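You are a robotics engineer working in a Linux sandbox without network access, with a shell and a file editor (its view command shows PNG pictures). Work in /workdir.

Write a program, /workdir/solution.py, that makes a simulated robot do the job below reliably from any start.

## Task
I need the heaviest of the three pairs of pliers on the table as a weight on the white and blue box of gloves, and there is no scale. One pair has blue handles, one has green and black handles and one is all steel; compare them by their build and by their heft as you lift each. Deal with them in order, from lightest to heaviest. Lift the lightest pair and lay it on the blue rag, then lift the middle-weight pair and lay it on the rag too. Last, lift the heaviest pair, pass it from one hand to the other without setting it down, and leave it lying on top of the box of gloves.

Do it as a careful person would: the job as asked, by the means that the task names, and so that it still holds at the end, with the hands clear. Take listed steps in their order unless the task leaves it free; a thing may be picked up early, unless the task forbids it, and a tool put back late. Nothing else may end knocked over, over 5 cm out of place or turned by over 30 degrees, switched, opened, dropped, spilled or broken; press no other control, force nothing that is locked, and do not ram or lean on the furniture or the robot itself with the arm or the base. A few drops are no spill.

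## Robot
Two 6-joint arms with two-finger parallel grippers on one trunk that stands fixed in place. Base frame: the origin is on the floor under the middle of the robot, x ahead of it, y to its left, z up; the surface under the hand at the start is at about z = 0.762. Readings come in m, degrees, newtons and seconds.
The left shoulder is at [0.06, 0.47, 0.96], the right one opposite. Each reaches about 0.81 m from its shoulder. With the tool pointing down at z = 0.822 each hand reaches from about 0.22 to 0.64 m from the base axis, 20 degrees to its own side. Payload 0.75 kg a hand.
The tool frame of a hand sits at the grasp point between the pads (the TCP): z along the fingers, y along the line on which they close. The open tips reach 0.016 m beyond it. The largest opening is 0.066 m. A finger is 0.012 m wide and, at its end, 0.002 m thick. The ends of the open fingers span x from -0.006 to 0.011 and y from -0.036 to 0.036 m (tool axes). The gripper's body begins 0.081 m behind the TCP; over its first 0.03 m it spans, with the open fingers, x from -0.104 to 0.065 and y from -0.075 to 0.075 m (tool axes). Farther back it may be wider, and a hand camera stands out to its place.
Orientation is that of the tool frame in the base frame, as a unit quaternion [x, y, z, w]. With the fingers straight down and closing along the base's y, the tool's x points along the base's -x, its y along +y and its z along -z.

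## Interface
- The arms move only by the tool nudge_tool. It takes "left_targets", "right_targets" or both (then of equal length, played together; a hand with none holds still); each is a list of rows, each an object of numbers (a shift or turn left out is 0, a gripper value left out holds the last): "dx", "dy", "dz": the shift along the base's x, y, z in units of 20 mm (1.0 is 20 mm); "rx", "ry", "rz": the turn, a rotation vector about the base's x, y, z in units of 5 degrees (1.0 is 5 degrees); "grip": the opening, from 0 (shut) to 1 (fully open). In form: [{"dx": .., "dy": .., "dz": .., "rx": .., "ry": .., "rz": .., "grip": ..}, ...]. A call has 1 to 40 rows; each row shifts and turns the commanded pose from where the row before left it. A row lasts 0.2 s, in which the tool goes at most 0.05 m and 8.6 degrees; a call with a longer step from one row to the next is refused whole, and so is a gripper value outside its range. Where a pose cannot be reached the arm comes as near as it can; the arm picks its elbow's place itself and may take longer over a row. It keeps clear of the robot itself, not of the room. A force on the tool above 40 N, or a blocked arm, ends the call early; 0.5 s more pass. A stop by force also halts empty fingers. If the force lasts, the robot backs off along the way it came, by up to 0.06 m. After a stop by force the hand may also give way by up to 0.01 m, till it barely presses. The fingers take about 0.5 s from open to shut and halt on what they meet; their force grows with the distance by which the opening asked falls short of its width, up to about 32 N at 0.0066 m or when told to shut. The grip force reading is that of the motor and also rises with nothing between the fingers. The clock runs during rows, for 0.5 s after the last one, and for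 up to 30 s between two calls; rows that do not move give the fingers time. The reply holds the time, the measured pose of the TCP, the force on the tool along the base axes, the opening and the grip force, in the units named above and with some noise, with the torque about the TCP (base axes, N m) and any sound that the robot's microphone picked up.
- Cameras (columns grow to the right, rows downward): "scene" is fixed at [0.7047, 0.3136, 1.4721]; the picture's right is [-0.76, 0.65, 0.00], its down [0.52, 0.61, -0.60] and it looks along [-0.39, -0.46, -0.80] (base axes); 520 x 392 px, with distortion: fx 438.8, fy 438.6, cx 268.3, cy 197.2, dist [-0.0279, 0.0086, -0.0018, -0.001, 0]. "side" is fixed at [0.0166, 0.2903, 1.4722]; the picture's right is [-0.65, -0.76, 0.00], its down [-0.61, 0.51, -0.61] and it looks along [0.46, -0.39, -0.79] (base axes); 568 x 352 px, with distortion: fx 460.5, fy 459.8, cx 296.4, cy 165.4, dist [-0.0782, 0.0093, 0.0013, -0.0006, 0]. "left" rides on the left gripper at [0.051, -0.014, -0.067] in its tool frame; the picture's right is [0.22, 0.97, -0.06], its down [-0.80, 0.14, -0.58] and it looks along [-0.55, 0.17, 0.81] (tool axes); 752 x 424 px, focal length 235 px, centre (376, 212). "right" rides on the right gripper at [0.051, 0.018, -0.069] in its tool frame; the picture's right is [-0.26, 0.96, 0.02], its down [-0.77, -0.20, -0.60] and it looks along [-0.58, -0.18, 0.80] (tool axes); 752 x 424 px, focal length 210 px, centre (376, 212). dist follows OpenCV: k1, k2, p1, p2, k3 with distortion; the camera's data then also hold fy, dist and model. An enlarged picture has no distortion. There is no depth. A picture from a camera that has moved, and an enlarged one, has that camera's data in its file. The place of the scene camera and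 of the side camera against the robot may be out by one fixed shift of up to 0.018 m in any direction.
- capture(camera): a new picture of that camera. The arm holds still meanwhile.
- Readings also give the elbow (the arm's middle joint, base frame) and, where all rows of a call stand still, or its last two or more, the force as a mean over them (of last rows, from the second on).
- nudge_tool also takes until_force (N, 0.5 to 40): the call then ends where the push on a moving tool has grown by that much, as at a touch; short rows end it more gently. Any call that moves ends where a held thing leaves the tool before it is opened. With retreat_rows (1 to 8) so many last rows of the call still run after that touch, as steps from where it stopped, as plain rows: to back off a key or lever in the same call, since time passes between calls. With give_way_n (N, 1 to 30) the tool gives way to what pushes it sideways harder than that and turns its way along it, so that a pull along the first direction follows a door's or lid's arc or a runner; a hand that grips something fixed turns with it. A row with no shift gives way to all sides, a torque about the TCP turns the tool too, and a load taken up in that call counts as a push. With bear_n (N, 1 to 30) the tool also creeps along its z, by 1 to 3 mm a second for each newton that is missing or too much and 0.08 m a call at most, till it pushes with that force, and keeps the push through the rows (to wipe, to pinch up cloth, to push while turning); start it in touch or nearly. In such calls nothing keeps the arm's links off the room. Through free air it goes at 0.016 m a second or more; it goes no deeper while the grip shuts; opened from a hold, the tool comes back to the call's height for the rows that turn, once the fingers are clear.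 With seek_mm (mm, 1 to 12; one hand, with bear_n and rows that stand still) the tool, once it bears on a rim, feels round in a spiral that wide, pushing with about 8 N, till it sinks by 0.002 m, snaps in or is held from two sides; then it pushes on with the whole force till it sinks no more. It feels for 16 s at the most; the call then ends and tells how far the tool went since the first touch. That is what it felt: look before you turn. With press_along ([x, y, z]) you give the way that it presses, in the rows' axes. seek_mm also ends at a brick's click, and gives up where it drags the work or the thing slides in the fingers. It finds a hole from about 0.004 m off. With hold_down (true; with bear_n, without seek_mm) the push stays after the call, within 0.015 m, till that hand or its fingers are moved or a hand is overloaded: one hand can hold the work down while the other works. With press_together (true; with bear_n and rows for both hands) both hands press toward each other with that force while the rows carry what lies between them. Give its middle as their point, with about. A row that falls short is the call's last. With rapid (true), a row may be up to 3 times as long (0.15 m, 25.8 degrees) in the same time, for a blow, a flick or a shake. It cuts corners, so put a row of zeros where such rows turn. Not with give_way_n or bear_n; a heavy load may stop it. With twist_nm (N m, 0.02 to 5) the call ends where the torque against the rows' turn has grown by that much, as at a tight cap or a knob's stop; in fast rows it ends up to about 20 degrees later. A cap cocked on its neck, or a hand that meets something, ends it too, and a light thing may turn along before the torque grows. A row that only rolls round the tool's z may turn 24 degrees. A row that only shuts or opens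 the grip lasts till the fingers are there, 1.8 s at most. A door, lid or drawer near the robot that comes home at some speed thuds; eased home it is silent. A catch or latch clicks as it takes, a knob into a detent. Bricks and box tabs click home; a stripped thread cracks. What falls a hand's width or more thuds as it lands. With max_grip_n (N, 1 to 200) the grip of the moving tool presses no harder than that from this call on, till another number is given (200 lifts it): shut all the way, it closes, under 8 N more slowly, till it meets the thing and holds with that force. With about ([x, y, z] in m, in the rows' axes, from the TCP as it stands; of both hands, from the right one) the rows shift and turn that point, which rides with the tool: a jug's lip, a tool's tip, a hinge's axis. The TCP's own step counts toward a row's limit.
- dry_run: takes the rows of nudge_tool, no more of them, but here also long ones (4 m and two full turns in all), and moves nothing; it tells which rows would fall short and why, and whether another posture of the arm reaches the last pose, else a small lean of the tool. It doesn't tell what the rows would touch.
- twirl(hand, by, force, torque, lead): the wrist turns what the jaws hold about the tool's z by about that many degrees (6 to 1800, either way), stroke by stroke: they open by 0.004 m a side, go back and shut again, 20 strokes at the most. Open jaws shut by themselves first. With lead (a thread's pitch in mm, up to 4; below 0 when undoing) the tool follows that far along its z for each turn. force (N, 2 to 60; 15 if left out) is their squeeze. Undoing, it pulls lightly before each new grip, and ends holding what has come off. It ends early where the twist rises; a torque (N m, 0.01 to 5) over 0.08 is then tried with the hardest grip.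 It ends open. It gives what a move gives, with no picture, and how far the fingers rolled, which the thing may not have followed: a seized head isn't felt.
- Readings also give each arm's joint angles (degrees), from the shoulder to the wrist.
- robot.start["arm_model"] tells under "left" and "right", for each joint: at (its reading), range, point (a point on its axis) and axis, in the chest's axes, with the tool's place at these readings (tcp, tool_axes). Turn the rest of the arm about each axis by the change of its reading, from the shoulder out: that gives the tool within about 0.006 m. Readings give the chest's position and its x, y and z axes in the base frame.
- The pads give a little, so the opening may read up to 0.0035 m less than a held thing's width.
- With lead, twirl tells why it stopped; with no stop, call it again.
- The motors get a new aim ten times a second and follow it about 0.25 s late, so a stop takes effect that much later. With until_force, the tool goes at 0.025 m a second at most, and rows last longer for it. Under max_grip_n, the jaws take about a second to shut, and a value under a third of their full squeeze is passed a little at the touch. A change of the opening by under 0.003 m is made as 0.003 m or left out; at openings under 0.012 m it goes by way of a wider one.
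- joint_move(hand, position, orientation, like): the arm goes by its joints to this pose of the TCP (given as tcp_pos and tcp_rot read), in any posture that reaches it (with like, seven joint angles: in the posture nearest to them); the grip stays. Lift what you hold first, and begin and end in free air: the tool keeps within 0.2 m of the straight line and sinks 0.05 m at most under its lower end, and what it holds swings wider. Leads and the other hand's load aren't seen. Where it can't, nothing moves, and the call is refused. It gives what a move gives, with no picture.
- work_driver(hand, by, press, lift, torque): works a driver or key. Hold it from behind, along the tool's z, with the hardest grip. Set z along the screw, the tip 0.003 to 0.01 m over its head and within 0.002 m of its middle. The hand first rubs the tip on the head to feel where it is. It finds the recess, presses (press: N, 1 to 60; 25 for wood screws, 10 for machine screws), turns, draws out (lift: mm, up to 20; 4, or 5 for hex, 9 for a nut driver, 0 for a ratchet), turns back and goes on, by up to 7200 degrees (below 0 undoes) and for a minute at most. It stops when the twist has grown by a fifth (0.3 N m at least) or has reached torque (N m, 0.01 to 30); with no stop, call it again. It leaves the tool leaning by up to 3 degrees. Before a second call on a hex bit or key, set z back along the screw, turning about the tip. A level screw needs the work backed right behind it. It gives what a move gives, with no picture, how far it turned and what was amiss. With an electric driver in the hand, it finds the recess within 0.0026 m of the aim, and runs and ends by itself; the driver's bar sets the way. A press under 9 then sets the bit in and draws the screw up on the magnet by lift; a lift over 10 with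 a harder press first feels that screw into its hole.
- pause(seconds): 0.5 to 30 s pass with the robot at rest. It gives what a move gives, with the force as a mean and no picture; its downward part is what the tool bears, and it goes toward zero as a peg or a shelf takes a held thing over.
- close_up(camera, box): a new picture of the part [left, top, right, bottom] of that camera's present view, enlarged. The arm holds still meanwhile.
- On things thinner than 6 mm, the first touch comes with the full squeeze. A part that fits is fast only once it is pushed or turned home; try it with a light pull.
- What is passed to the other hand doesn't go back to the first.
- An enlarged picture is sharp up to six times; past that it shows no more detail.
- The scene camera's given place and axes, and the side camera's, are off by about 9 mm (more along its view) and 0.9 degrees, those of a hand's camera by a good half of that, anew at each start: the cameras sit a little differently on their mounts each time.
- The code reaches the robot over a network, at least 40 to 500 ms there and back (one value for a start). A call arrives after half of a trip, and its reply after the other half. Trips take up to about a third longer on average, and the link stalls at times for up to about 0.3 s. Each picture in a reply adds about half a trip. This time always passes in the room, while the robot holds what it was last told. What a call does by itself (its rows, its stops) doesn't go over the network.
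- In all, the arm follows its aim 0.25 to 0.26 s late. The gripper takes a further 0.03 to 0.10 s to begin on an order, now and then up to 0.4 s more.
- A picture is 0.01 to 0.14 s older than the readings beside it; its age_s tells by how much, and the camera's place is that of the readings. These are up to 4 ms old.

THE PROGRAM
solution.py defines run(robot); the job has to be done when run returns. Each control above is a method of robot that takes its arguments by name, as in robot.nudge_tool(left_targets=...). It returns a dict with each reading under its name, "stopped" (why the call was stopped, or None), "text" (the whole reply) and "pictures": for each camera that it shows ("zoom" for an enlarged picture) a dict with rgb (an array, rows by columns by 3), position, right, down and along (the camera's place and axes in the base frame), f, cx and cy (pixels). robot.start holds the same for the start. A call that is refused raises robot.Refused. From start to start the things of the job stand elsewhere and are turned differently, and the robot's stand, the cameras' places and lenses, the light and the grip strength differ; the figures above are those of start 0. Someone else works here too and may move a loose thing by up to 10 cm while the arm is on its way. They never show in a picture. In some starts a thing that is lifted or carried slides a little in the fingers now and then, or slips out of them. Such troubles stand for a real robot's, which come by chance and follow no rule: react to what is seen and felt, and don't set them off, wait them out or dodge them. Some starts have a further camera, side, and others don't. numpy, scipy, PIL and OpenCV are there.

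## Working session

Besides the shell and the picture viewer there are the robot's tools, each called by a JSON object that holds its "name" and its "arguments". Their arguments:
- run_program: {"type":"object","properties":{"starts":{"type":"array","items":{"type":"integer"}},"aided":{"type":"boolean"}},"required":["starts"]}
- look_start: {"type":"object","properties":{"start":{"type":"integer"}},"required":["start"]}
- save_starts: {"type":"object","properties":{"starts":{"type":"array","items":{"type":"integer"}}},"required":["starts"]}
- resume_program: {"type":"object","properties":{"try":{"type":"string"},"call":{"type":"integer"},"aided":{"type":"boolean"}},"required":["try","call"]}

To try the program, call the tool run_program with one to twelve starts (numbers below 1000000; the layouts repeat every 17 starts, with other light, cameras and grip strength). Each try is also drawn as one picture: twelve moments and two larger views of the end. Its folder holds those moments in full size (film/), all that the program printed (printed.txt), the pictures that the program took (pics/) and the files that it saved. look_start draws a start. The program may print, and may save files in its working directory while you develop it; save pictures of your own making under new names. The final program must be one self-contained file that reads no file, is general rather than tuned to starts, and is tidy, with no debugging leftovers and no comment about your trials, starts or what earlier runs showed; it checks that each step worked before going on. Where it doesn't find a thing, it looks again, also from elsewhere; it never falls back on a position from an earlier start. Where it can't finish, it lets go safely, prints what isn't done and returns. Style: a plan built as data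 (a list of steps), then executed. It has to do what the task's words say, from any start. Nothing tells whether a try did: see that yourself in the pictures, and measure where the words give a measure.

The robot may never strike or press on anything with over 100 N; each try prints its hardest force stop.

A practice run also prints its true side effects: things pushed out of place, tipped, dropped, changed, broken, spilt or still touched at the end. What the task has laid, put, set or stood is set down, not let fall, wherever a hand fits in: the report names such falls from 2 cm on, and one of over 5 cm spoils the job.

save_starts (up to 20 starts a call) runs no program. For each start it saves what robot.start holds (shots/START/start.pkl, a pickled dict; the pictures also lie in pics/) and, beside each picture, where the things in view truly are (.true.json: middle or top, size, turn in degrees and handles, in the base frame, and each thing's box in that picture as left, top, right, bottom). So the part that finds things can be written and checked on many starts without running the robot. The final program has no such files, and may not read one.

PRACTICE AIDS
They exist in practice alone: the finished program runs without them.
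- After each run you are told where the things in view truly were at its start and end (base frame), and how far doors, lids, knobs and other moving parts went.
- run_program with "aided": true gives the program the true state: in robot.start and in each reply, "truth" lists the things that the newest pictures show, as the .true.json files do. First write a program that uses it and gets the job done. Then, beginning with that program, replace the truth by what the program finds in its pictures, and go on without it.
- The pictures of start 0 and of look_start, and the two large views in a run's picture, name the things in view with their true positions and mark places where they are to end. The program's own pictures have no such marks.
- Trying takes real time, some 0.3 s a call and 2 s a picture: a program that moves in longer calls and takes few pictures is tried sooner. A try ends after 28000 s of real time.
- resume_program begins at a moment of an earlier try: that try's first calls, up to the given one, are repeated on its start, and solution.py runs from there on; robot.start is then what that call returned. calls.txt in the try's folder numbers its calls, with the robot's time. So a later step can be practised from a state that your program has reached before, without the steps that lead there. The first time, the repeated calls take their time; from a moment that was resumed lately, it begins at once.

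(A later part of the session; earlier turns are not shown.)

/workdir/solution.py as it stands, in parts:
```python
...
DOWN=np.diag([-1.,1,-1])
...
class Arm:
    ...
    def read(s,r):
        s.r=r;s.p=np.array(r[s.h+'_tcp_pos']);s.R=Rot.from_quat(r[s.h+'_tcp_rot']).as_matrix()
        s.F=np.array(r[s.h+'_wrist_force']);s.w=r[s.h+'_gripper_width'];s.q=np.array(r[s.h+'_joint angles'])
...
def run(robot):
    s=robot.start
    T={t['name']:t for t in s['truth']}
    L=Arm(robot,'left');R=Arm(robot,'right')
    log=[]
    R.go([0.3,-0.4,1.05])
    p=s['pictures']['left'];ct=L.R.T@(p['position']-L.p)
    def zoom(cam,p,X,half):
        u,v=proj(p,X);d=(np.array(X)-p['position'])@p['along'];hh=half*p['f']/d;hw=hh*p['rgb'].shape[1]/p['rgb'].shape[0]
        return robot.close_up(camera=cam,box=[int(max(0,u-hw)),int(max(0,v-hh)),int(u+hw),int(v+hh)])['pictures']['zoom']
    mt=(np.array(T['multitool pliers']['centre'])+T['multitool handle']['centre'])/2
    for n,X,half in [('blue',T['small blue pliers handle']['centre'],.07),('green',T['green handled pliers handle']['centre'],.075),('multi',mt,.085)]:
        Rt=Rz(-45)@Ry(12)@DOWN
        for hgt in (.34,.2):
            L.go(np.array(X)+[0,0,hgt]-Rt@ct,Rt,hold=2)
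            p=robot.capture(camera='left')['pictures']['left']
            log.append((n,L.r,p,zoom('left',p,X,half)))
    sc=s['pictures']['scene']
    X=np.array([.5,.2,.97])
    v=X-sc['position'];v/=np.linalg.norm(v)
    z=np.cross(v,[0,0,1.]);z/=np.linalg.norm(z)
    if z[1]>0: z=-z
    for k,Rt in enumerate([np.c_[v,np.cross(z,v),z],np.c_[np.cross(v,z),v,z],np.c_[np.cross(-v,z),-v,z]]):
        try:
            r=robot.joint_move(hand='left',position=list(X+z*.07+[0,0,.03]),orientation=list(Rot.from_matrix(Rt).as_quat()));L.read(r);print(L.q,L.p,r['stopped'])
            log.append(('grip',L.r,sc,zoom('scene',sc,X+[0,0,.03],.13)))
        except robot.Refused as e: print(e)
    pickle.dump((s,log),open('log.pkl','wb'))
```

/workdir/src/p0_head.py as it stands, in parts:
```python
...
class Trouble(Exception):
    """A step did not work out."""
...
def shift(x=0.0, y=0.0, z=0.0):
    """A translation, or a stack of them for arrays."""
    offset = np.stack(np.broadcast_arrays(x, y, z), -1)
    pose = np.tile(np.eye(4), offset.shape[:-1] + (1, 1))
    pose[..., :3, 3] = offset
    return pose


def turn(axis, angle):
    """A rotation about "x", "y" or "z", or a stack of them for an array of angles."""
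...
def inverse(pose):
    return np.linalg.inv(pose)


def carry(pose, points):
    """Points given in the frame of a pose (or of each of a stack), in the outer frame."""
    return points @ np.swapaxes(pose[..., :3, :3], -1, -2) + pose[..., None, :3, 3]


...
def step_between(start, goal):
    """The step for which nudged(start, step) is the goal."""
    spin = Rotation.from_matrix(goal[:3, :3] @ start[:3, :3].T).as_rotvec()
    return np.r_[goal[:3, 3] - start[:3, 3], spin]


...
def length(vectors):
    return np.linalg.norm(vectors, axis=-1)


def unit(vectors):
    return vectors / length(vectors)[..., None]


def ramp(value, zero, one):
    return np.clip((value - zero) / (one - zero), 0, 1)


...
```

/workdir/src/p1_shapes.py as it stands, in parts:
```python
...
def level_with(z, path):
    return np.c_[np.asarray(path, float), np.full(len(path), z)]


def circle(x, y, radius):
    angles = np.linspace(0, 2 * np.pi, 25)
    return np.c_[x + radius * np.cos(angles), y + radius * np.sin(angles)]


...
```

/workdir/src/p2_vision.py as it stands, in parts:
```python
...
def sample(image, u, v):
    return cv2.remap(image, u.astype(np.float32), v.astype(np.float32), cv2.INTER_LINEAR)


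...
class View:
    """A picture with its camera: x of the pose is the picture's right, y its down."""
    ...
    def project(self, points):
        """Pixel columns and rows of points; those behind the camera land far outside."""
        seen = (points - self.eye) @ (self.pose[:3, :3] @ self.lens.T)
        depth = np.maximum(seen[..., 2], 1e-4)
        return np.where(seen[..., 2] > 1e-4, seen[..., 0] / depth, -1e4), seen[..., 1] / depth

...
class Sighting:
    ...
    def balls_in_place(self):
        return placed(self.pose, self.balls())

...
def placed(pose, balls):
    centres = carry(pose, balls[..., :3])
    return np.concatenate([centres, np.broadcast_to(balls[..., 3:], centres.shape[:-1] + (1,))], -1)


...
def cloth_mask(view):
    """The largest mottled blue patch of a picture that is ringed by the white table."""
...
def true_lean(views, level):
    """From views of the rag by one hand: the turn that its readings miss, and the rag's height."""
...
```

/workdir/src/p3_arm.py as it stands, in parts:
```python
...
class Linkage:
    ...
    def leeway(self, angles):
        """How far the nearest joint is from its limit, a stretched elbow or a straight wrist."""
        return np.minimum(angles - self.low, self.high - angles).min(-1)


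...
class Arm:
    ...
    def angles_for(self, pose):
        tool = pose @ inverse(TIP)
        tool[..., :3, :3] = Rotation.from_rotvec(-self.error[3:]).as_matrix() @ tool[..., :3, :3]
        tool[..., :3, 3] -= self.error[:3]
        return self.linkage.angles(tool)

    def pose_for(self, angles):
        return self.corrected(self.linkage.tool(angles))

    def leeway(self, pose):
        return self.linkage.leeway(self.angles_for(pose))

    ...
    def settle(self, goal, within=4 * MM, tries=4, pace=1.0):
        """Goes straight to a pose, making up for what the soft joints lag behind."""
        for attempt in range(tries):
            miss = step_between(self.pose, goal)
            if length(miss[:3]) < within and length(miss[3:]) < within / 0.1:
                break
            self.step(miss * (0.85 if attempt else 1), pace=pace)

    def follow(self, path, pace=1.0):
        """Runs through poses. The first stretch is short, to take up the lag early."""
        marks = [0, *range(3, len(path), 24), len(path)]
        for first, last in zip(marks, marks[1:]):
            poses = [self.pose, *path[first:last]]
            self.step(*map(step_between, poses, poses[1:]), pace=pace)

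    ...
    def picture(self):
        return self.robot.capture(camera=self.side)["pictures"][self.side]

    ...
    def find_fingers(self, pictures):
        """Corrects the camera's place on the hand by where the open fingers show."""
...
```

```bash
cd /workdir
cat > src/p4_world.py <<'E'
# ---------------------------------------------------------------- room to move

@dataclass
class Solid:
    """An upright block with rounded corners; without length and width, a cylinder."""
    pose: np.ndarray
    half: tuple = (0.0, 0.0)
    radius: float = 0.0
    bottom: float = -1.0
    top: float = 0.0

    def gap(self, balls):
        local = carry(inverse(self.pose), balls[..., :3])
        beside = length(np.maximum(abs(local[..., :2]) - self.half, 0)) - self.radius
        beyond = np.maximum(local[..., 2] - self.top, self.bottom - local[..., 2])
        inside = np.minimum(np.maximum(beside, beyond), 0)
        return (np.hypot(np.maximum(beside, 0), np.maximum(beyond, 0)) + inside - balls[..., 3]).min(-1)


BOX_HALF = np.array([107.5, 61]) * MM
RAG_HALF = np.array([79, 79]) * MM
TRUNK = Solid(shift(), half=(0.17, 0.62), top=0.85)
BYSTANDERS = [
    dict(colour="orange", marks=[(x, y, z) for x, y in circle(0, 0, 14)[::6] for z in (12, 90, 105, 120, 135)],
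         parts=[dict(radius=0.043, top=0.12), dict(radius=0.028, top=0.17), dict(radius=0.07, bottom=0.15, top=0.232)]),
    dict(colour="yellow", marks=[(x, y, 100) for radius in (15, 34) for x, y in circle(0, 0, radius)[::2]],
         parts=[dict(radius=0.042, top=0.105)]),
]


def gap_between(balls, others):
    """The least gap between each stack of balls and the other balls."""
    apart = length(balls[..., :, None, :3] - others[..., None, :, :3])
    return (apart - balls[..., :, None, 3] - others[..., None, :, 3]).min((-1, -2))


@dataclass
class World:
    """What is known of the table and of the things on it."""
    table: float
    things: dict = field(default_factory=dict)
    bystanders: list = field(default_factory=list)

    def find_bystanders(self, views):
        """Places the tall things that the arms must stay clear of: the spray bottle and the jar."""
        x, y = np.meshgrid(np.arange(0.25, 0.95, 0.008), np.arange(-0.5, 0.75, 0.008))
        feet = np.c_[x.ravel(), y.ravel(), np.full(x.size, self.table)]
        self.bystanders = []
        for kind in BYSTANDERS:
            marks = feet[:, None] + np.array(kind["marks"]) * MM
            pixels = [view.project(marks) for view in views]
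            found = sum(sample(view.map(kind["colour"]), *at).mean(1) for view, at in zip(views, pixels))
            seen = sum(sample(view.clear, *at).mean(1) for view, at in zip(views, pixels))
            score = found / (seen + 0.5)
            if score.max() > 0.35:
                foot = feet[score > 0.93 * score.max()].mean(0)
                self.bystanders += [Solid(shift(*foot), **part) for part in kind["parts"]]

    def room(self, balls):
        """The least gap between each stack of balls and anything tall."""
        solids = [TRUNK, *self.bystanders]
        if BOX in self.things:
            box = self.things[BOX]
            solids.append(Solid(box.pose, BOX_HALF * box.size, top=box.shape.thickness * box.size))
        return np.min([solid.gap(balls) for solid in solids], 0)

    def height(self, balls):
        return (balls[..., 2] - balls[..., 3]).min(-1) - self.table

    def room_among_pliers(self, balls, but):
        others = [self.things[name].balls_in_place() for name in PLIERS if name != but and name in self.things]
        return gap_between(balls, np.concatenate(others)) if others else np.ones(balls.shape[:-2])


def shortfall(value, wanted, least):
    """A cost that is 0 from the wanted value up, 1 at the least, and prohibitive below that."""
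    return np.where(value < least, np.inf, ramp(value, wanted, least) ** 2)


def travel(start, goal):
    return (abs(goal - start) * (1, 1, 1, 0.5, 0.5, 0.4)).sum(-1)


def route(arm, goal, world, other, floor=0.05):
    """Poses that take an arm and its load to the goal, clear of the things and the other arm."""
    start, end = arm.angles_for(arm.pose), arm.angles_for(goal)
    obstacle = other.balls(other.pose, other.opening)
    if other.load:
        obstacle = np.r_[obstacle, placed(other.pose, other.load.balls_in_place())]

    def spare(angles):
        poses = arm.pose_for(angles)
        balls = arm.balls(poses, arm.opening)
        if arm.load:
            balls = np.concatenate([balls, placed(poses, arm.load.balls_in_place())], -2)
        return np.stack([world.room(balls) - 0.035, gap_between(balls, obstacle) - 0.04,
                         world.height(balls) - floor], -1)

    def leg(a, b):
        return np.linspace(a, b, int(travel(a, b) / (4 * DEG)) + 2)[1:]

    random = np.random.default_rng(0)
    needed = np.minimum(0, spare(np.array([start, end]))) - 3 * MM
    best = None
    for attempt in range(150):
        corners = [start, end]
        if attempt:
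            poses = arm.pose_for(start + np.sort(random.random((2, 1)) ** (2, ) * (1, ), 0) * 0 + (end - start)
                                 * np.array([[random.uniform(0, 0.4)], [random.uniform(0.6, 1)]]))
            scale = 0.02 + 0.0015 * attempt
            poses[:, :3, 3] += scale * ((-0.3, 0, 0.7) + random.normal(0, 0.4, 3) + random.normal(0, 0.25, (2, 3)))
            if arm.leeway(poses).min() < 0:
                continue
            corners[1:1] = arm.angles_for(poses)
        angles = np.concatenate(list(map(leg, corners, corners[1:])))
        near = ramp(np.array([travel(start, angles), travel(end, angles)]), 0.6, 0.1)[..., None]
        worst = (spare(angles) - (needed[:, None] * near).min(0)).min()
        if best is None or worst > best[0]:
            best = worst, angles
        if worst >= 0:
            break
    if best[0] < -0.015:
        raise Trouble(f"no free way for the {arm.side} arm")
    return arm.pose_for(best[1])


def viewpoint(arm, window, spot, radius, heights, world, avoid=()):
    """A pose from which the hand's camera sees a patch of the table as squarely as it can."""
    steps = np.array([-0.45, -0.35, -0.26, -0.18, -0.11, -0.05, 0, 0.05, 0.11, 0.18, 0.26, 0.35, 0.45])
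    x, y, z, way, lean = np.array(list(product(
        steps[steps < 0.12], steps, heights, np.arange(-150, 151, 30) * DEG, np.array([-12, 0, 14, 28]) * DEG))).T
    poses = shift(spot[0] + x, spot[1] + y, world.table + z) @ turn("z", way) @ turn("y", -lean) @ DOWN
    poses = poses[(arm.leeway(poses) > 8 * DEG) & (poses[:, 0, 3] > 0.24)]
    marks = np.r_[level_with(spot[2], circle(*spot[:2], radius)[:-1:2]), [spot] * 3]
    shown = sample(window.clear, *window.project(carry(inverse(poses), marks))).mean(1)
    sight = (poses @ arm.mount)[:, :3, 3] - spot
    cost = (6 * (1 - shown) + 1.5 * np.arccos(unit(sight)[:, 2]) ** 2 + 3 * length(sight)
            + 0.3 * travel(arm.angles_for(arm.pose), arm.angles_for(poses)))
    for place in avoid:
        cost += 5 * ramp(length(poses[:, :3, 3] - place), 0.12, 0.04)
    best = np.argsort(cost)[:600]
    cost = cost[best] + shortfall(world.room(arm.balls(poses[best], FULL_OPENING)), 0.07, 0.04)
    return (poses[best[cost.argmin()]], cost.min()) if len(best) else (None, np.inf)


E
python3 - <<'E'
p='src/p4_world.py';s=open(p).read()
s=s.replace("""            poses = arm.pose_for(start + np.sort(random.random((2, 1)) ** (2, ) * (1, ), 0) * 0 + (end - start)
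                                 * np.array([[random.uniform(0, 0.4)], [random.uniform(0.6, 1)]]))
""","""            poses = arm.pose_for(start + np.outer(random.uniform((0, 0.6), (0.4, 1)), end - start))
""")
open(p,'w').write(s)
E
cat > src/p6_job.py <<'E'
# ---------------------------------------------------------------- the steps

class Job:
    def __init__(self, robot):
        self.robot = robot
        readings = dict(robot.start)
        self.arms = [Arm(robot, side, readings) for side in ("left", "right")]
        self.world = World(table=0.762)
        self.windows = {arm: arm.view(robot.start["pictures"][arm.side], shift()) for arm in self.arms}
        self.overview = []

    def other(self, arm):
        return self.arms[1 - self.arms.index(arm)]

    def go(self, arm, goal, pace=1.0, floor=0.05):
        arm.follow(route(arm, goal, self.world, self.other(arm), floor), pace)
        arm.settle(goal, within=6 * MM, tries=2)

    def park(self, arm):
        rest = shift(0.3, 0.95 * arm.linkage.shoulder[1], self.world.table + 0.27) @ DOWN
        if length(step_between(arm.pose, rest)[:3]) > 0.03:
            self.go(arm, rest, floor=0.13)

    def glimpse_rag(self, views):
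        spots = []
        for view in views:
            pixels = np.argwhere(cloth_mask(view))[::7, ::-1]
            rays = view.rays(pixels)
            if len(rays) > 20 and rays[:, 2].max() < -0.1:
                points = view.eye + rays * (self.world.table - view.eye[2]) / rays[:, 2:]
                middle, sides, _ = cv2.minAreaRect(points[:, :2].astype(np.float32))
                if 0.06 < min(sides) and 0.11 < max(sides) < 0.26 and 0.2 < middle[0] < 0.8:
                    spots.append((*middle, self.world.table))
        print('glimpse', np.round(spots, 3).tolist())
        return min(np.array(spots), key=lambda spot: length(spots - spot).sum(), default=None)

    def calibrate(self, arm, spot):
        pose, _ = viewpoint(arm, self.windows[arm], spot, 0.14, (0.27,), self.world)
        inward = unit((arm.linkage.shoulder - pose[:3, 3]) * (1, 1, 0))
        shots = []
        for back, aside in ((0, 0), (0.045, 0.06), (0.045, -0.06)):
            self.go(arm, shift(*(back * inward + aside * np.cross(UP, inward))) @ pose, floor=0.15)
            shots.append((arm.picture(), arm.angles_for(arm.pose)))
        print('fingers', arm.find_fingers([picture for picture, _ in shots]))
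        found = true_lean([arm.view(picture, arm.pose_for(angles)) for picture, angles in shots], spot[2])
        print('lean', found)
        arm.error[3:], level = found
        if not self.overview:
            self.world.table = level - SHAPES[RAG][0].level
        arm.error[2] = self.world.table + SHAPES[RAG][0].level - level
        self.overview += [arm.view(picture, arm.pose_for(angles)) for picture, angles in shots]

    def survey(self):
        pictures = self.robot.start["pictures"]
        views = [View(pictures[name]) for name in pictures if name not in ("left", "right")]
        spot = self.glimpse_rag(views + [arm.view(pictures[arm.side]) for arm in self.arms])
        self.park(self.arms[1])
        for arm in self.arms:
            self.calibrate(arm, spot)
            for d in ((0.17, -0.08, 0), (0.02, -0.33, 0)):
                pose, _ = viewpoint(arm, self.windows[arm], spot + d, 0.14, (0.28,), self.world)
                self.go(arm, pose, floor=0.25)
                arm.view()
            self.park(arm)


def run(robot):
    Job(robot).survey()
E
cat > dev_tail.py <<'E'


_run = run
def run(robot):
    import pickle, time
    np.set_printoptions(precision=4, suppress=True, linewidth=200)
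    log = []
    class Spy:
        start = robot.start
        Refused = robot.Refused
        def __getattr__(self, name):
            def call(**kw):
                try:
                    reply = getattr(robot, name)(**kw)
                except robot.Refused as e:
                    log.append((name, kw, str(e))); raise
                log.append((name, kw, reply))
                return reply
            return call
    globals()['CALLS'] = log
    out = open('dev.txt', 'w')
    import builtins
    globals()['print'] = lambda *a, **k: builtins.print(f'[{len(log)}]', *a, file=out, flush=True)
    t0 = time.time()
    try:
        _run(Spy())
    finally:
        print('real s', round(time.time() - t0), 'cpu', round(time.process_time()))
        pickle.dump((robot.start, log), open('log.pkl', 'wb'))
E
cat > build.sh <<'E'
#!/bin/bash
cd /workdir
if [ "$1" = final ]; then cat src/p*.py | grep -v '# DEV$' > solution.py; else cat src/p*.py dev_tail.py > solution.py; fi
python3 -c "import runpy; runpy.run_path('solution.py')" && wc -l solution.py
E
chmod +x build.sh; ./build.sh; df -h /workdir | tail -1
cat > t2.py <<'E'
import glob
exec(''.join(open(f).read() for f in sorted(glob.glob('src/p*.py'))))
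import pickle,os,time,types,json
np.set_printoptions(precision=2,suppress=True,linewidth=200)
_p=print
for s in sorted(int(x) for x in os.listdir('shots')):
    st=pickle.load(open(f'shots/{s}/start.pkl','rb'))
    T={t['name']:t for f in glob.glob(f'shots/{s}/pics/*.true.json') for t in json.load(open(f))['things']}
    j=Job(types.SimpleNamespace(start=st));P=st['pictures']
    print=lambda *a:0
    V=[View(P['scene']),View(P['side'])]+[a.view(P[a.side]) for a in j.arms]
    e=[j.glimpse_rag([v]) for v in V];sp=j.glimpse_rag(V);t=time.time()
    vp=[viewpoint(a,j.windows[a],sp,.14,(.27,),j.world) for a in j.arms] if s<17 else []
    _p(s,[None if x is None else int(1000*length((x-T['blue rag']['centre'])[:2])) for x in e],[(p[:2,3],round(float(c),1)) for p,c in vp])
E
python3 t2.py
```

```text
1028 solution.py
/dev/vda        252G  1.6G   80G   2% /
0 [8, 2, 21, 24] [(array([0.36, 0.18]), 1.3), (array([ 0.36, -0.  ]), 2.4)]
1 [21, 33, 9, 49] [(array([0.34, 0.14]), 1.3), (array([ 0.34, -0.04]), 2.3)]
2 [12, 47, 46, 14] [(array([0.36, 0.21]), 1.4), (array([0.25, 0.03]), 2.4)]
3 [21, 12, 2, 27] [(array([0.39, 0.23]), 1.5), (array([0.33, 0.  ]), 2.4)]
4 [16, 32, 9, 18] [(array([0.31, 0.16]), 1.7), (array([0.25, 0.05]), 2.1)]
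5 [23, 8, 23, 63] [(array([0.29, 0.22]), 1.4), (array([0.29, 0.09]), 2.3)]
6 [28, 6, 9, None] [(array([0.35, 0.23]), 1.6), (array([0.35, 0.05]), 2.5)]
7 [31, 10, 14, 21] [(array([0.35, 0.2 ]), 1.4), (array([0.35, 0.02]), 2.2)]
8 [28, 30, 35, 17] [(array([0.35, 0.18]), 1.4), (array([0.29, 0.05]), 2.4)]
9 [28, 14, 25, 3] [(array([0.34, 0.16]), 1.5), (array([0.28, 0.05]), 2.1)]
10 [38, 9, 23, 27] [(array([ 0.32, -0.01]), 2.0), (array([ 0.43, -0.17]), 2.0)]
11 [42, 23, 11, 30] [(array([0.38, 0.23]), 1.5), (array([0.32, 0.  ]), 2.4)]
12 [18, 2, 21, 35] [(array([0.4 , 0.09]), 1.6), (array([0.27, 0.03]), 2.4)]
13 [7, 19, 15, None] [(array([0.37, 0.4 ]), 2.0), (array([0.37, 0.05]), 3.4)]
14 [15, 23, 11, 9] [(array([0.35, 0.16]), 1.4), (array([ 0.35, -0.02]), 2.2)]
15 [23, 27, 9, None] [(array([0.35, 0.18]), 1.8), (array([0.35, 0.  ]), 2.5)]
16 [6, 8, 27, 23] [(array([0.32, 0.26]), 1.6), (array([0.32, 0.08]), 2.3)]
17 [18, 8, 16, 9] []
18 [2, 22, 14, 9] []
19 [14, 31, 16, 24] []
20 [21, 16, 13, 25] []
21 [11, 13, 8, 10] []
22 [22, 18, 28, None] []
23 [28, 7, 12, 3] []
24 [47, 14, 12, 24] []
25 [26, 21, 18, 46] []
26 [35, 6, 11, 35] []
27 [33, 26, None, 48] []
28 [55, 21, 12, 17] []
29 [34, 7, 28, 49] []
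30 [15, 31, 1, 40] []
31 [39, 11, 5, 28] []
32 [1, 33, 4, 33] []
33 [35, 15, 11, 36] []
1000 [43, 10, 12, 19] []
50001 [52, 6, 0, 36] []
777777 [4, 16, 36, 31] []
```

{"name": "run_program", "arguments": {"starts": [17,18,19,20,22,23,25,27,28,29,30,32], "aided": true}}

```text
start 17: the program ran to its end; ended at 92 s after 42 calls; force stops 0; side effects: none; picture: runs/008_start17/film.png
truly, at the start (base frame, m): small blue pliers middle [0.441, 0.041, 0.766], turned 69.0 degrees; blue rag middle [0.41, 0.184, 0.766], its own corners [[0.322, 0.258, 0.765], [0.337, 0.101, 0.766], [0.493, 0.113, 0.769], [0.479, 0.269, 0.766]], 100% lying open; green handled pliers middle [0.37, -0.062, 0.767], turned 84.0 degrees; multitool pliers middle [0.563, 0.122, 0.77], turned 77.0 degrees; box of nitrile gloves middle [0.478, -0.164, 0.795], turned -97.0 degrees; green handled pliers handle middle [0.36, -0.052, 0.767], turned to 0.0 degrees (shut 0.0, open 32.0); small blue pliers handle middle [0.435, 0.053, 0.766], turned to 0.0 degrees (shut 0.0, open 32.0); cleaner spray trigger middle [0.702, 0.24, 0.943], turned to -0.0 degrees (shut 0.0, open 20.0); multitool handle middle [0.616, 0.133, 0.771], turned to 0.0 degrees (shut 42.0, open 0.0); folded used tissue middle [0.404, -0.355, 0.767], its own corners [[0.398, -0.322, 0.765], [0.396, -0.322, 0.765], [0.395, -0.323, 0.766], [0.398, -0.323, 0.766]], 29% lying open; cleaner spray middle [0.689, 0.212, 0.875], turned -114.0 degrees; sandpaper sheet middle [0.57, -0.305, 0.763], its own corners [[0.569, -0.248, 0.763], [0.513, -0.309, 0.763], [0.57, -0.362, 0.763], [0.626, -0.301, 0.763]], 100% lying open; open reel housing middle [0.457, -0.412, 0.773], turned -117.0 degrees; black reel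 crank middle [0.663, -0.205, 0.774], turned to 0.0 degrees (shut 0.0, open 360.0); oil bottle cap middle [0.764, 0.178, 0.86], turned -83.0 degrees
truly, at the end (base frame, m): small blue pliers middle [0.441, 0.041, 0.766], turned 69.0 degrees; blue rag middle [0.41, 0.184, 0.766], its own corners [[0.322, 0.258, 0.765], [0.337, 0.101, 0.766], [0.493, 0.113, 0.769], [0.479, 0.269, 0.766]], 100% lying open; green handled pliers middle [0.37, -0.062, 0.767], turned 84.0 degrees; multitool pliers middle [0.563, 0.122, 0.77], turned 77.0 degrees; box of nitrile gloves middle [0.478, -0.164, 0.795], turned -97.0 degrees; greasy tissue shred middle [0.302, -0.509, 0.767], turned -131.0 degrees; greasy tissue shred middle [0.362, -0.49, 0.768], turned -173.0 degrees; aluminium work tray middle [0.391, -0.474, 0.775], turned -91.0 degrees; sandpaper strip middle [0.349, -0.512, 0.765], turned -139.0 degrees; greasy tissue wad middle [0.335, -0.533, 0.768]; greasy tissue shred middle [0.398, -0.477, 0.766], turned 162.0 degrees; greasy tissue shred middle [0.376, -0.522, 0.768], turned -172.0 degrees; sandpaper strip middle [0.313, -0.54, 0.765], turned -127.0 degrees; red screwdriver middle [0.367, -0.563, 0.771], turned -179.0 degrees; sandpaper strip middle [0.394, -0.511, 0.765], turned -160.0 degrees; spool shaft middle [0.409, -0.52, 0.766], turned -141.0 degrees
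truly, parts that move: green handled pliers handle turns from 0 (shut) to 32 (open) degrees: 0 at the start, 0 to 0 on the way, 0 at the end; small blue pliers handle turns from 0 (shut) to 32 (open) degrees: 0 at the start, 0 to 0 on the way, 0 at the end; cleaner spray trigger turns from 0 (shut) to 20 (open) degrees: -0 at the start, -0 to -0 on the way, -0 at the end; multitool handle turns from 42 (shut) to 0 (open) degrees: 0 at the start, 0 to 0 on the way, 0 at the end; black reel crank turns from 0 (shut) to 360 (open) degrees: 0 at the start, 0 to 0 on the way, 0 at the end

start 18: the program ran to its end; ended at 80 s after 42 calls; force stops 0; side effects: none; picture: runs/008_start18/film.png
truly, at the start (base frame, m): small blue pliers middle [0.386, -0.019, 0.769], turned -10.0 degrees; blue rag middle [0.394, 0.148, 0.768], its own corners [[0.311, 0.228, 0.768], [0.316, 0.07, 0.768], [0.472, 0.072, 0.771], [0.469, 0.229, 0.769]], 100% lying open; green handled pliers middle [0.284, -0.061, 0.77], turned 88.0 degrees; multitool pliers middle [0.564, 0.022, 0.773], turned 139.0 degrees; box of nitrile gloves middle [0.441, -0.192, 0.798], turned 174.0 degrees; green handled pliers handle middle [0.273, -0.052, 0.77], turned to 0.0 degrees (shut 0.0, open 32.0); small blue pliers handle middle [0.397, -0.011, 0.769], turned to 0.0 degrees (shut 0.0, open 32.0); medium flat screwdriver bit middle [0.436, -0.35, 0.77], turned 130.0 degrees; folded used tissue middle [0.353, -0.389, 0.77], its own corners [[0.349, -0.356, 0.768], [0.347, -0.356, 0.768], [0.346, -0.356, 0.768], [0.349, -0.356, 0.769]], 29% lying open; large cross screwdriver bit middle [0.441, -0.376, 0.77], turned 180.0 degrees; bit extension middle [0.455, -0.378, 0.772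], turned -92.0 degrees; black reel crank middle [0.552, -0.326, 0.777], turned to 0.0 degrees (shut 0.0, open 360.0); sandpaper sheet middle [0.521, -0.35, 0.765], its own corners [[0.525, -0.293, 0.765], [0.464, -0.35, 0.765], [0.518, -0.407, 0.765], [0.578, -0.35, 0.765]], 100% lying open; black reel bail middle [0.631, -0.248, 0.807], turned to 0.0 degrees (shut 0.0, open 100.0); black reel spool middle [0.628, -0.259, 0.787], turned to -0.0 degrees (shut 0.0, open 360.0); black reel drag knob middle [0.635, -0.24, 0.786], turned to 90.0 degrees (shut 0.0, open 270.0)
truly, at the end (base frame, m): small blue pliers middle [0.386, -0.019, 0.769], turned -10.0 degrees; blue rag middle [0.394, 0.148, 0.768], its own corners [[0.311, 0.228, 0.768], [0.316, 0.07, 0.768], [0.472, 0.072, 0.771], [0.469, 0.229, 0.769]], 100% lying open; green handled pliers middle [0.284, -0.061, 0.77], turned 88.0 degrees; multitool pliers middle [0.564, 0.022, 0.773], turned 139.0 degrees; box of nitrile gloves middle [0.441, -0.192, 0.798], turned 174.0 degrees; aluminium work tray middle [0.332, -0.507, 0.778], turned -95.0 degrees; greasy tissue shred middle [0.339, -0.511, 0.769], turned 158.0 degrees; greasy tissue shred middle [0.302, -0.521, 0.77], turned -177.0 degrees; folded used tissue middle [0.353, -0.389, 0.77], its own corners [[0.349, -0.356, 0.768], [0.347, -0.356, 0.768], [0.346, -0.356, 0.768], [0.349, -0.356, 0.769]], 29% lying open; open reel housing middle [0.402, -0.45, 0.776], turned -121.0 degrees; sandpaper strip middle [0.288, -0.543, 0.767], turned -142.0 degrees; greasy tissue shred middle [0.314, -0.553, 0.771], turned -176.0 degrees; sandpaper strip middle [0.333, -0.544, 0.767], turned -164.0 degrees; sandpaper strip middle [0.385, -0.507, 0.767], turned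 159.0 degrees; greasy tissue shred middle [0.241, -0.536, 0.77], turned -134.0 degrees; greasy tissue shred middle [0.401, -0.51, 0.77], turned -163.0 degrees
truly, parts that move: green handled pliers handle turns from 0 (shut) to 32 (open) degrees: 0 at the start, 0 to 0 on the way, 0 at the end; small blue pliers handle turns from 0 (shut) to 32 (open) degrees: 0 at the start, 0 to 0 on the way, 0 at the end; black reel crank turns from 0 (shut) to 360 (open) degrees: 0 at the start, 0 to 0 on the way, 0 at the end; black reel bail turns from 0 (shut) to 100 (open) degrees: 0 at the start, 0 to 0 on the way, 0 at the end; black reel spool turns from 0 (shut) to 360 (open) degrees: -0 at the start, -0 to -0 on the way, -0 at the end; black reel drag knob turns from 0 (shut) to 270 (open) degrees: 90 at the start, 90 to 90 on the way, 90 at the end; cleaner spray trigger turns from 0 (shut) to 20 (open) degrees: -0 at the start, -0 to -0 on the way, -0 at the end; black reel rotor turns from 0 (shut) to 360 (open) degrees: 0 at the start, 0 to 0 on the way, 0 at the end

start 19: the program ran to its end; ended at 90 s after 43 calls; force stops 0; side effects: none; picture: runs/008_start19/film.png
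truly, at the start (base frame, m): small blue pliers middle [0.402, 0.109, 0.77], turned 3.0 degrees; blue rag middle [0.352, 0.212, 0.769], its own corners [[0.256, 0.276, 0.769], [0.288, 0.121, 0.769], [0.442, 0.151, 0.772], [0.411, 0.305, 0.769]], 100% lying open; green handled pliers middle [0.291, -0.053, 0.771], turned 91.0 degrees; multitool pliers middle [0.517, 0.126, 0.774], turned 24.0 degrees; box of nitrile gloves middle [0.457, -0.108, 0.799], turned -1.0 degrees; green handled pliers handle middle [0.28, -0.045, 0.771], turned to 0.0 degrees (shut 0.0, open 32.0); cleaner spray trigger middle [0.615, 0.289, 0.946], turned to -0.0 degrees (shut 0.0, open 20.0); small blue pliers handle middle [0.411, 0.12, 0.77], turned to 0.0 degrees (shut 0.0, open 32.0); cleaner spray middle [0.608, 0.259, 0.878], turned -104.0 degrees; medium flat screwdriver bit middle [0.482, -0.271, 0.771], turned 140.0 degrees; folded used tissue middle [0.407, -0.324, 0.77], its own corners [[0.397, -0.292, 0.768], [0.395, -0.292, 0.769], [0.395, -0.293, 0.769], [0.398, -0.292, 0.77]], 29% lying open; multitool handle middle [0.558, 0.091, 0.774], turned to 0.0 degrees (shut 42.0, open 0.0); bit extension middle [0.505, -0.294, 0.772], turned -82.0 degrees; jar lid middle [0.676, 0.142, 0.861], turned -99.0 degrees; sandpaper sheet middle [0.566, -0.255, 0.766], its own corners [[0.559, -0.199, 0.766], [0.51, -0.266, 0.766], [0.572, -0.312, 0.766], [0.622, -0.245, 0.766]], 100% lying open; open reel housing middle [0.466, -0.375, 0.777], turned -111.0 degrees
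truly, at the end (base frame, m): small blue pliers middle [0.402, 0.109, 0.77], turned 3.0 degrees; blue rag middle [0.352, 0.212, 0.769], its own corners [[0.256, 0.276, 0.769], [0.288, 0.121, 0.769], [0.442, 0.151, 0.772], [0.411, 0.305, 0.769]], 100% lying open; green handled pliers middle [0.291, -0.053, 0.771], turned 91.0 degrees; multitool pliers middle [0.517, 0.126, 0.774], turned 24.0 degrees; box of nitrile gloves middle [0.457, -0.108, 0.799], turned -1.0 degrees; greasy tissue shred middle [0.323, -0.489, 0.771], turned -124.0 degrees; greasy tissue wad middle [0.358, -0.508, 0.771]; greasy tissue shred middle [0.38, -0.463, 0.771], turned -167.0 degrees; sandpaper strip middle [0.37, -0.486, 0.768], turned -132.0 degrees; sandpaper strip middle [0.337, -0.518, 0.768], turned -120.0 degrees; red screwdriver middle [0.394, -0.535, 0.774], turned -173.0 degrees; greasy tissue shred middle [0.398, -0.493, 0.771], turned -166.0 degrees; aluminium work tray middle [0.407, -0.443, 0.778], turned -85.0 degrees; greasy tissue shred middle [0.415, -0.446, 0.77], turned 169.0 degrees; sandpaper strip middle [0.334, -0.556, 0.769], turned -49.0 degrees; sandpaper strip middle [0.318, -0.561, 0.768], turned -96.0 degrees
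truly, parts that move: green handled pliers handle turns from 0 (shut) to 32 (open) degrees: 0 at the start, 0 to 0 on the way, 0 at the end; cleaner spray trigger turns from 0 (shut) to 20 (open) degrees: -0 at the start, -0 to -0 on the way, -0 at the end; small blue pliers handle turns from 0 (shut) to 32 (open) degrees: 0 at the start, 0 to 0 on the way, 0 at the end; multitool handle turns from 42 (shut) to 0 (open) degrees: 0 at the start, 0 to 0 on the way, 0 at the end; black reel crank turns from 0 (shut) to 360 (open) degrees: 0 at the start, 0 to 0 on the way, 0 at the end

start 20: the program ran to its end; ended at 74 s after 42 calls; force stops 0; side effects: none; picture: runs/008_start20/film.png
truly, at the start (base frame, m): small blue pliers middle [0.438, -0.034, 0.759], turned 85.0 degrees; blue rag middle [0.441, 0.181, 0.759], its own corners [[0.358, 0.26, 0.758], [0.362, 0.102, 0.759], [0.519, 0.104, 0.762], [0.516, 0.261, 0.759]], 100% lying open; green handled pliers middle [0.398, 0.027, 0.76], turned 82.0 degrees; multitool pliers middle [0.619, 0.088, 0.763], turned 118.0 degrees; box of nitrile gloves middle [0.49, -0.177, 0.788], turned -171.0 degrees; green handled pliers handle middle [0.388, 0.038, 0.76], turned to 0.0 degrees (shut 0.0, open 32.0); small blue pliers handle middle [0.428, -0.024, 0.759], turned to 0.0 degrees (shut 0.0, open 32.0); medium flat screwdriver bit middle [0.482, -0.318, 0.761], turned 130.0 degrees; folded used tissue middle [0.399, -0.357, 0.76], its own corners [[0.395, -0.324, 0.758], [0.393, -0.324, 0.758], [0.392, -0.324, 0.759], [0.395, -0.324, 0.759]], 29% lying open; large cross screwdriver bit middle [0.487, -0.344, 0.761], turned 180.0 degrees; bit extension middle [0.501, -0.346, 0.762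], turned -93.0 degrees; cleaner spray middle [0.655, 0.236, 0.868], turned -143.0 degrees; cleaner spray trigger middle [0.679, 0.254, 0.936], turned to -0.0 degrees (shut 0.0, open 20.0); sandpaper sheet middle [0.567, -0.318, 0.756], its own corners [[0.571, -0.261, 0.756], [0.51, -0.318, 0.756], [0.564, -0.375, 0.756], [0.624, -0.318, 0.756]], 100% lying open; open reel housing middle [0.448, -0.418, 0.766], turned -121.0 degrees; black reel crank middle [0.641, -0.185, 0.767], turned to 0.0 degrees (shut 0.0, open 360.0)
truly, at the end (base frame, m): small blue pliers middle [0.438, -0.034, 0.759], turned 85.0 degrees; blue rag middle [0.441, 0.181, 0.759], its own corners [[0.358, 0.26, 0.758], [0.362, 0.102, 0.759], [0.519, 0.104, 0.762], [0.516, 0.261, 0.759]], 100% lying open; green handled pliers middle [0.398, 0.027, 0.76], turned 82.0 degrees; multitool pliers middle [0.619, 0.088, 0.763], turned 118.0 degrees; box of nitrile gloves middle [0.49, -0.177, 0.788], turned -171.0 degrees; greasy tissue shred middle [0.348, -0.489, 0.761], turned -177.0 degrees; greasy tissue shred middle [0.286, -0.504, 0.76], turned -135.0 degrees; aluminium work tray middle [0.378, -0.474, 0.768], turned -95.0 degrees; sandpaper strip middle [0.333, -0.51, 0.758], turned -142.0 degrees; greasy tissue wad middle [0.318, -0.529, 0.761]; greasy tissue shred middle [0.385, -0.478, 0.759], turned 158.0 degrees; greasy tissue shred middle [0.36, -0.521, 0.761], turned -176.0 degrees; sandpaper strip middle [0.296, -0.535, 0.758], turned -131.0 degrees; red screwdriver middle [0.348, -0.562, 0.764], turned 177.0 degrees; sandpaper strip middle [0.379, -0.512, 0.758], turned -164.0 degrees; spool shaft middle [0.393, -0.522, 0.759], turned -145.0 degrees
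truly, parts that move: green handled pliers handle turns from 0 (shut) to 32 (open) degrees: 0 at the start, 0 to 0 on the way, 0 at the end; small blue pliers handle turns from 0 (shut) to 32 (open) degrees: 0 at the start, 0 to 0 on the way, 0 at the end; cleaner spray trigger turns from 0 (shut) to 20 (open) degrees: -0 at the start, -0 to -0 on the way, -0 at the end; black reel crank turns from 0 (shut) to 360 (open) degrees: 0 at the start, 0 to 0 on the way, 0 at the end; gold spooled reel crank turns from 0 (shut) to 360 (open) degrees: 0 at the start, 0 to 0 on the way, 0 at the end; multitool handle turns from 42 (shut) to 0 (open) degrees: 0 at the start, 0 to 0 on the way, 0 at the end

start 22: the program ran to its end; ended at 94 s after 43 calls; force stops 0; side effects: none; picture: runs/008_start22/film.png
truly, at the start (base frame, m): small blue pliers middle [0.335, 0.073, 0.769], turned -163.0 degrees; blue rag middle [0.332, 0.274, 0.768], its own corners [[0.238, 0.339, 0.768], [0.267, 0.184, 0.768], [0.422, 0.212, 0.771], [0.393, 0.366, 0.768]], 100% lying open; green handled pliers middle [0.264, 0.118, 0.77], turned -172.0 degrees; multitool pliers middle [0.455, 0.1, 0.773], turned 107.0 degrees; box of nitrile gloves middle [0.368, -0.088, 0.798], turned 20.0 degrees; small blue pliers handle middle [0.33, 0.061, 0.769], turned to 0.0 degrees (shut 0.0, open 32.0); green handled pliers handle middle [0.257, 0.105, 0.77], turned to 0.0 degrees (shut 0.0, open 32.0); multitool handle middle [0.495, 0.136, 0.773], turned to 0.0 degrees (shut 42.0, open 0.0); cleaner spray middle [0.629, 0.377, 0.877], turned -158.0 degrees; large cross screwdriver bit middle [0.463, -0.235, 0.77], turned -171.0 degrees; folded used tissue middle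 [0.378, -0.263, 0.769], its own corners [[0.369, -0.23, 0.767], [0.367, -0.231, 0.768], [0.367, -0.232, 0.768], [0.37, -0.231, 0.769]], 29% lying open; bit extension middle [0.477, -0.235, 0.771], turned -83.0 degrees; sandpaper sheet middle [0.538, -0.197, 0.765], its own corners [[0.532, -0.14, 0.765], [0.482, -0.206, 0.765], [0.544, -0.254, 0.765], [0.594, -0.188, 0.765]], 100% lying open; jar lid middle [0.638, 0.157, 0.86], turned -130.0 degrees; black reel crank middle [0.62, -0.12, 0.776], turned to 0.0 degrees (shut 0.0, open 360.0); black reel bail middle [0.66, -0.017, 0.806], turned to 0.0 degrees (shut 0.0, open 100.0)
truly, at the end (base frame, m): small blue pliers middle [0.335, 0.073, 0.769], turned -163.0 degrees; blue rag middle [0.332, 0.274, 0.768], its own corners [[0.238, 0.339, 0.768], [0.267, 0.184, 0.768], [0.422, 0.212, 0.771], [0.393, 0.366, 0.768]], 100% lying open; green handled pliers middle [0.264, 0.118, 0.77], turned -172.0 degrees; multitool pliers middle [0.455, 0.1, 0.773], turned 107.0 degrees; box of nitrile gloves middle [0.368, -0.088, 0.798], turned 20.0 degrees; red screwdriver middle [0.362, -0.473, 0.773], turned -174.0 degrees; greasy tissue wad middle [0.327, -0.446, 0.77]; greasy tissue shred middle [0.291, -0.426, 0.77], turned -125.0 degrees; sandpaper strip middle [0.306, -0.456, 0.767], turned -121.0 degrees; sandpaper strip middle [0.301, -0.493, 0.767], turned -50.0 degrees; sandpaper strip middle [0.339, -0.425, 0.767], turned -133.0 degrees; greasy tissue shred middle [0.366, -0.431, 0.77], turned -167.0 degrees; sandpaper strip middle [0.311, -0.499, 0.767], turned -159.0 degrees; sandpaper strip middle [0.286, -0.498, 0.767], turned -97.0 degrees; long bamboo skewer middle [0.36, -0.475, 0.769], turned -148.0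 degrees; greasy tissue shred middle [0.349, -0.401, 0.77], turned -168.0 degrees
truly, parts that move: small blue pliers handle turns from 0 (shut) to 32 (open) degrees: 0 at the start, 0 to 0 on the way, 0 at the end; green handled pliers handle turns from 0 (shut) to 32 (open) degrees: 0 at the start, 0 to 0 on the way, 0 at the end; multitool handle turns from 42 (shut) to 0 (open) degrees: 0 at the start, 0 to 0 on the way, 0 at the end; black reel crank turns from 0 (shut) to 360 (open) degrees: 0 at the start, 0 to 0 on the way, 0 at the end; black reel bail turns from 0 (shut) to 100 (open) degrees: 0 at the start, 0 to 0 on the way, 0 at the end; cleaner spray trigger turns from 0 (shut) to 20 (open) degrees: -0 at the start, -0 to -0 on the way, -0 at the end

start 23: the program ran to its end; ended at 75 s after 42 calls; force stops 0; side effects: none; picture: runs/008_start23/film.png
truly, at the start (base frame, m): small blue pliers middle [0.402, 0.061, 0.767], turned -152.0 degrees; blue rag middle [0.46, 0.218, 0.766], its own corners [[0.375, 0.294, 0.766], [0.384, 0.137, 0.766], [0.538, 0.144, 0.768], [0.533, 0.3, 0.766]], 100% lying open; green handled pliers middle [0.442, -0.014, 0.768], turned 5.0 degrees; multitool pliers middle [0.626, 0.097, 0.771], turned -167.0 degrees; box of nitrile gloves middle [0.517, -0.139, 0.796], turned 168.0 degrees; green handled pliers handle middle [0.45, -0.002, 0.768], turned to 0.0 degrees (shut 0.0, open 32.0); small blue pliers handle middle [0.399, 0.048, 0.767], turned to 0.0 degrees (shut 0.0, open 32.0); folded used tissue middle [0.434, -0.321, 0.767], its own corners [[0.43, -0.288, 0.765], [0.427, -0.288, 0.766], [0.427, -0.288, 0.766], [0.43, -0.288, 0.767]], 29% lying open; medium flat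 screwdriver bit middle [0.516, -0.28, 0.768], turned 131.0 degrees; large cross screwdriver bit middle [0.522, -0.305, 0.768], turned -178.0 degrees; bit extension middle [0.536, -0.306, 0.769], turned -91.0 degrees; multitool handle middle [0.593, 0.139, 0.771], turned to 0.0 degrees (shut 42.0, open 0.0); open reel housing middle [0.485, -0.38, 0.774], turned -119.0 degrees; sandpaper sheet middle [0.602, -0.277, 0.763], its own corners [[0.603, -0.22, 0.763], [0.545, -0.279, 0.763], [0.6, -0.334, 0.763], [0.659, -0.275, 0.763]], 100% lying open; black reel crank middle [0.656, -0.185, 0.774], turned to 0.0 degrees (shut 0.0, open 360.0); greasy tissue shred middle [0.59, -0.322, 0.765], turned -6.0 degrees
truly, at the end (base frame, m): small blue pliers middle [0.402, 0.061, 0.767], turned -152.0 degrees; blue rag middle [0.46, 0.218, 0.766], its own corners [[0.375, 0.294, 0.766], [0.384, 0.137, 0.766], [0.538, 0.144, 0.768], [0.533, 0.3, 0.766]], 100% lying open; green handled pliers middle [0.442, -0.014, 0.768], turned 5.0 degrees; multitool pliers middle [0.626, 0.097, 0.771], turned -167.0 degrees; box of nitrile gloves middle [0.517, -0.139, 0.796], turned 168.0 degrees; greasy tissue shred middle [0.326, -0.471, 0.768], turned -133.0 degrees; greasy tissue wad middle [0.359, -0.496, 0.768]; sandpaper strip middle [0.337, -0.502, 0.765], turned -129.0 degrees; red screwdriver middle [0.39, -0.527, 0.771], turned 178.0 degrees; sandpaper strip middle [0.374, -0.476, 0.765], turned -141.0 degrees; greasy tissue shred middle [0.387, -0.454, 0.768], turned -176.0 degrees; greasy tissue shred middle [0.4, -0.486, 0.768], turned -174.0 degrees; sandpaper strip middle [0.327, -0.539, 0.766], turned -57.0 degrees; sandpaper strip middle [0.311, -0.542, 0.765], turned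 -105.0 degrees; sandpaper strip middle [0.336, -0.546, 0.765], turned -167.0 degrees; sandpaper strip middle [0.306, -0.553, 0.766], turned -64.0 degrees
truly, parts that move: green handled pliers handle turns from 0 (shut) to 32 (open) degrees: 0 at the start, 0 to 0 on the way, 0 at the end; small blue pliers handle turns from 0 (shut) to 32 (open) degrees: 0 at the start, 0 to 0 on the way, 0 at the end; multitool handle turns from 42 (shut) to 0 (open) degrees: 0 at the start, 0 to 0 on the way, 0 at the end; black reel crank turns from 0 (shut) to 360 (open) degrees: 0 at the start, 0 to 0 on the way, 0 at the end; cleaner spray trigger turns from 0 (shut) to 20 (open) degrees: -0 at the start, -0 to -0 on the way, -0 at the end

start 25: the program ran to its end; ended at 78 s after 40 calls; force stops 0; side effects: none; picture: runs/008_start25/film.png
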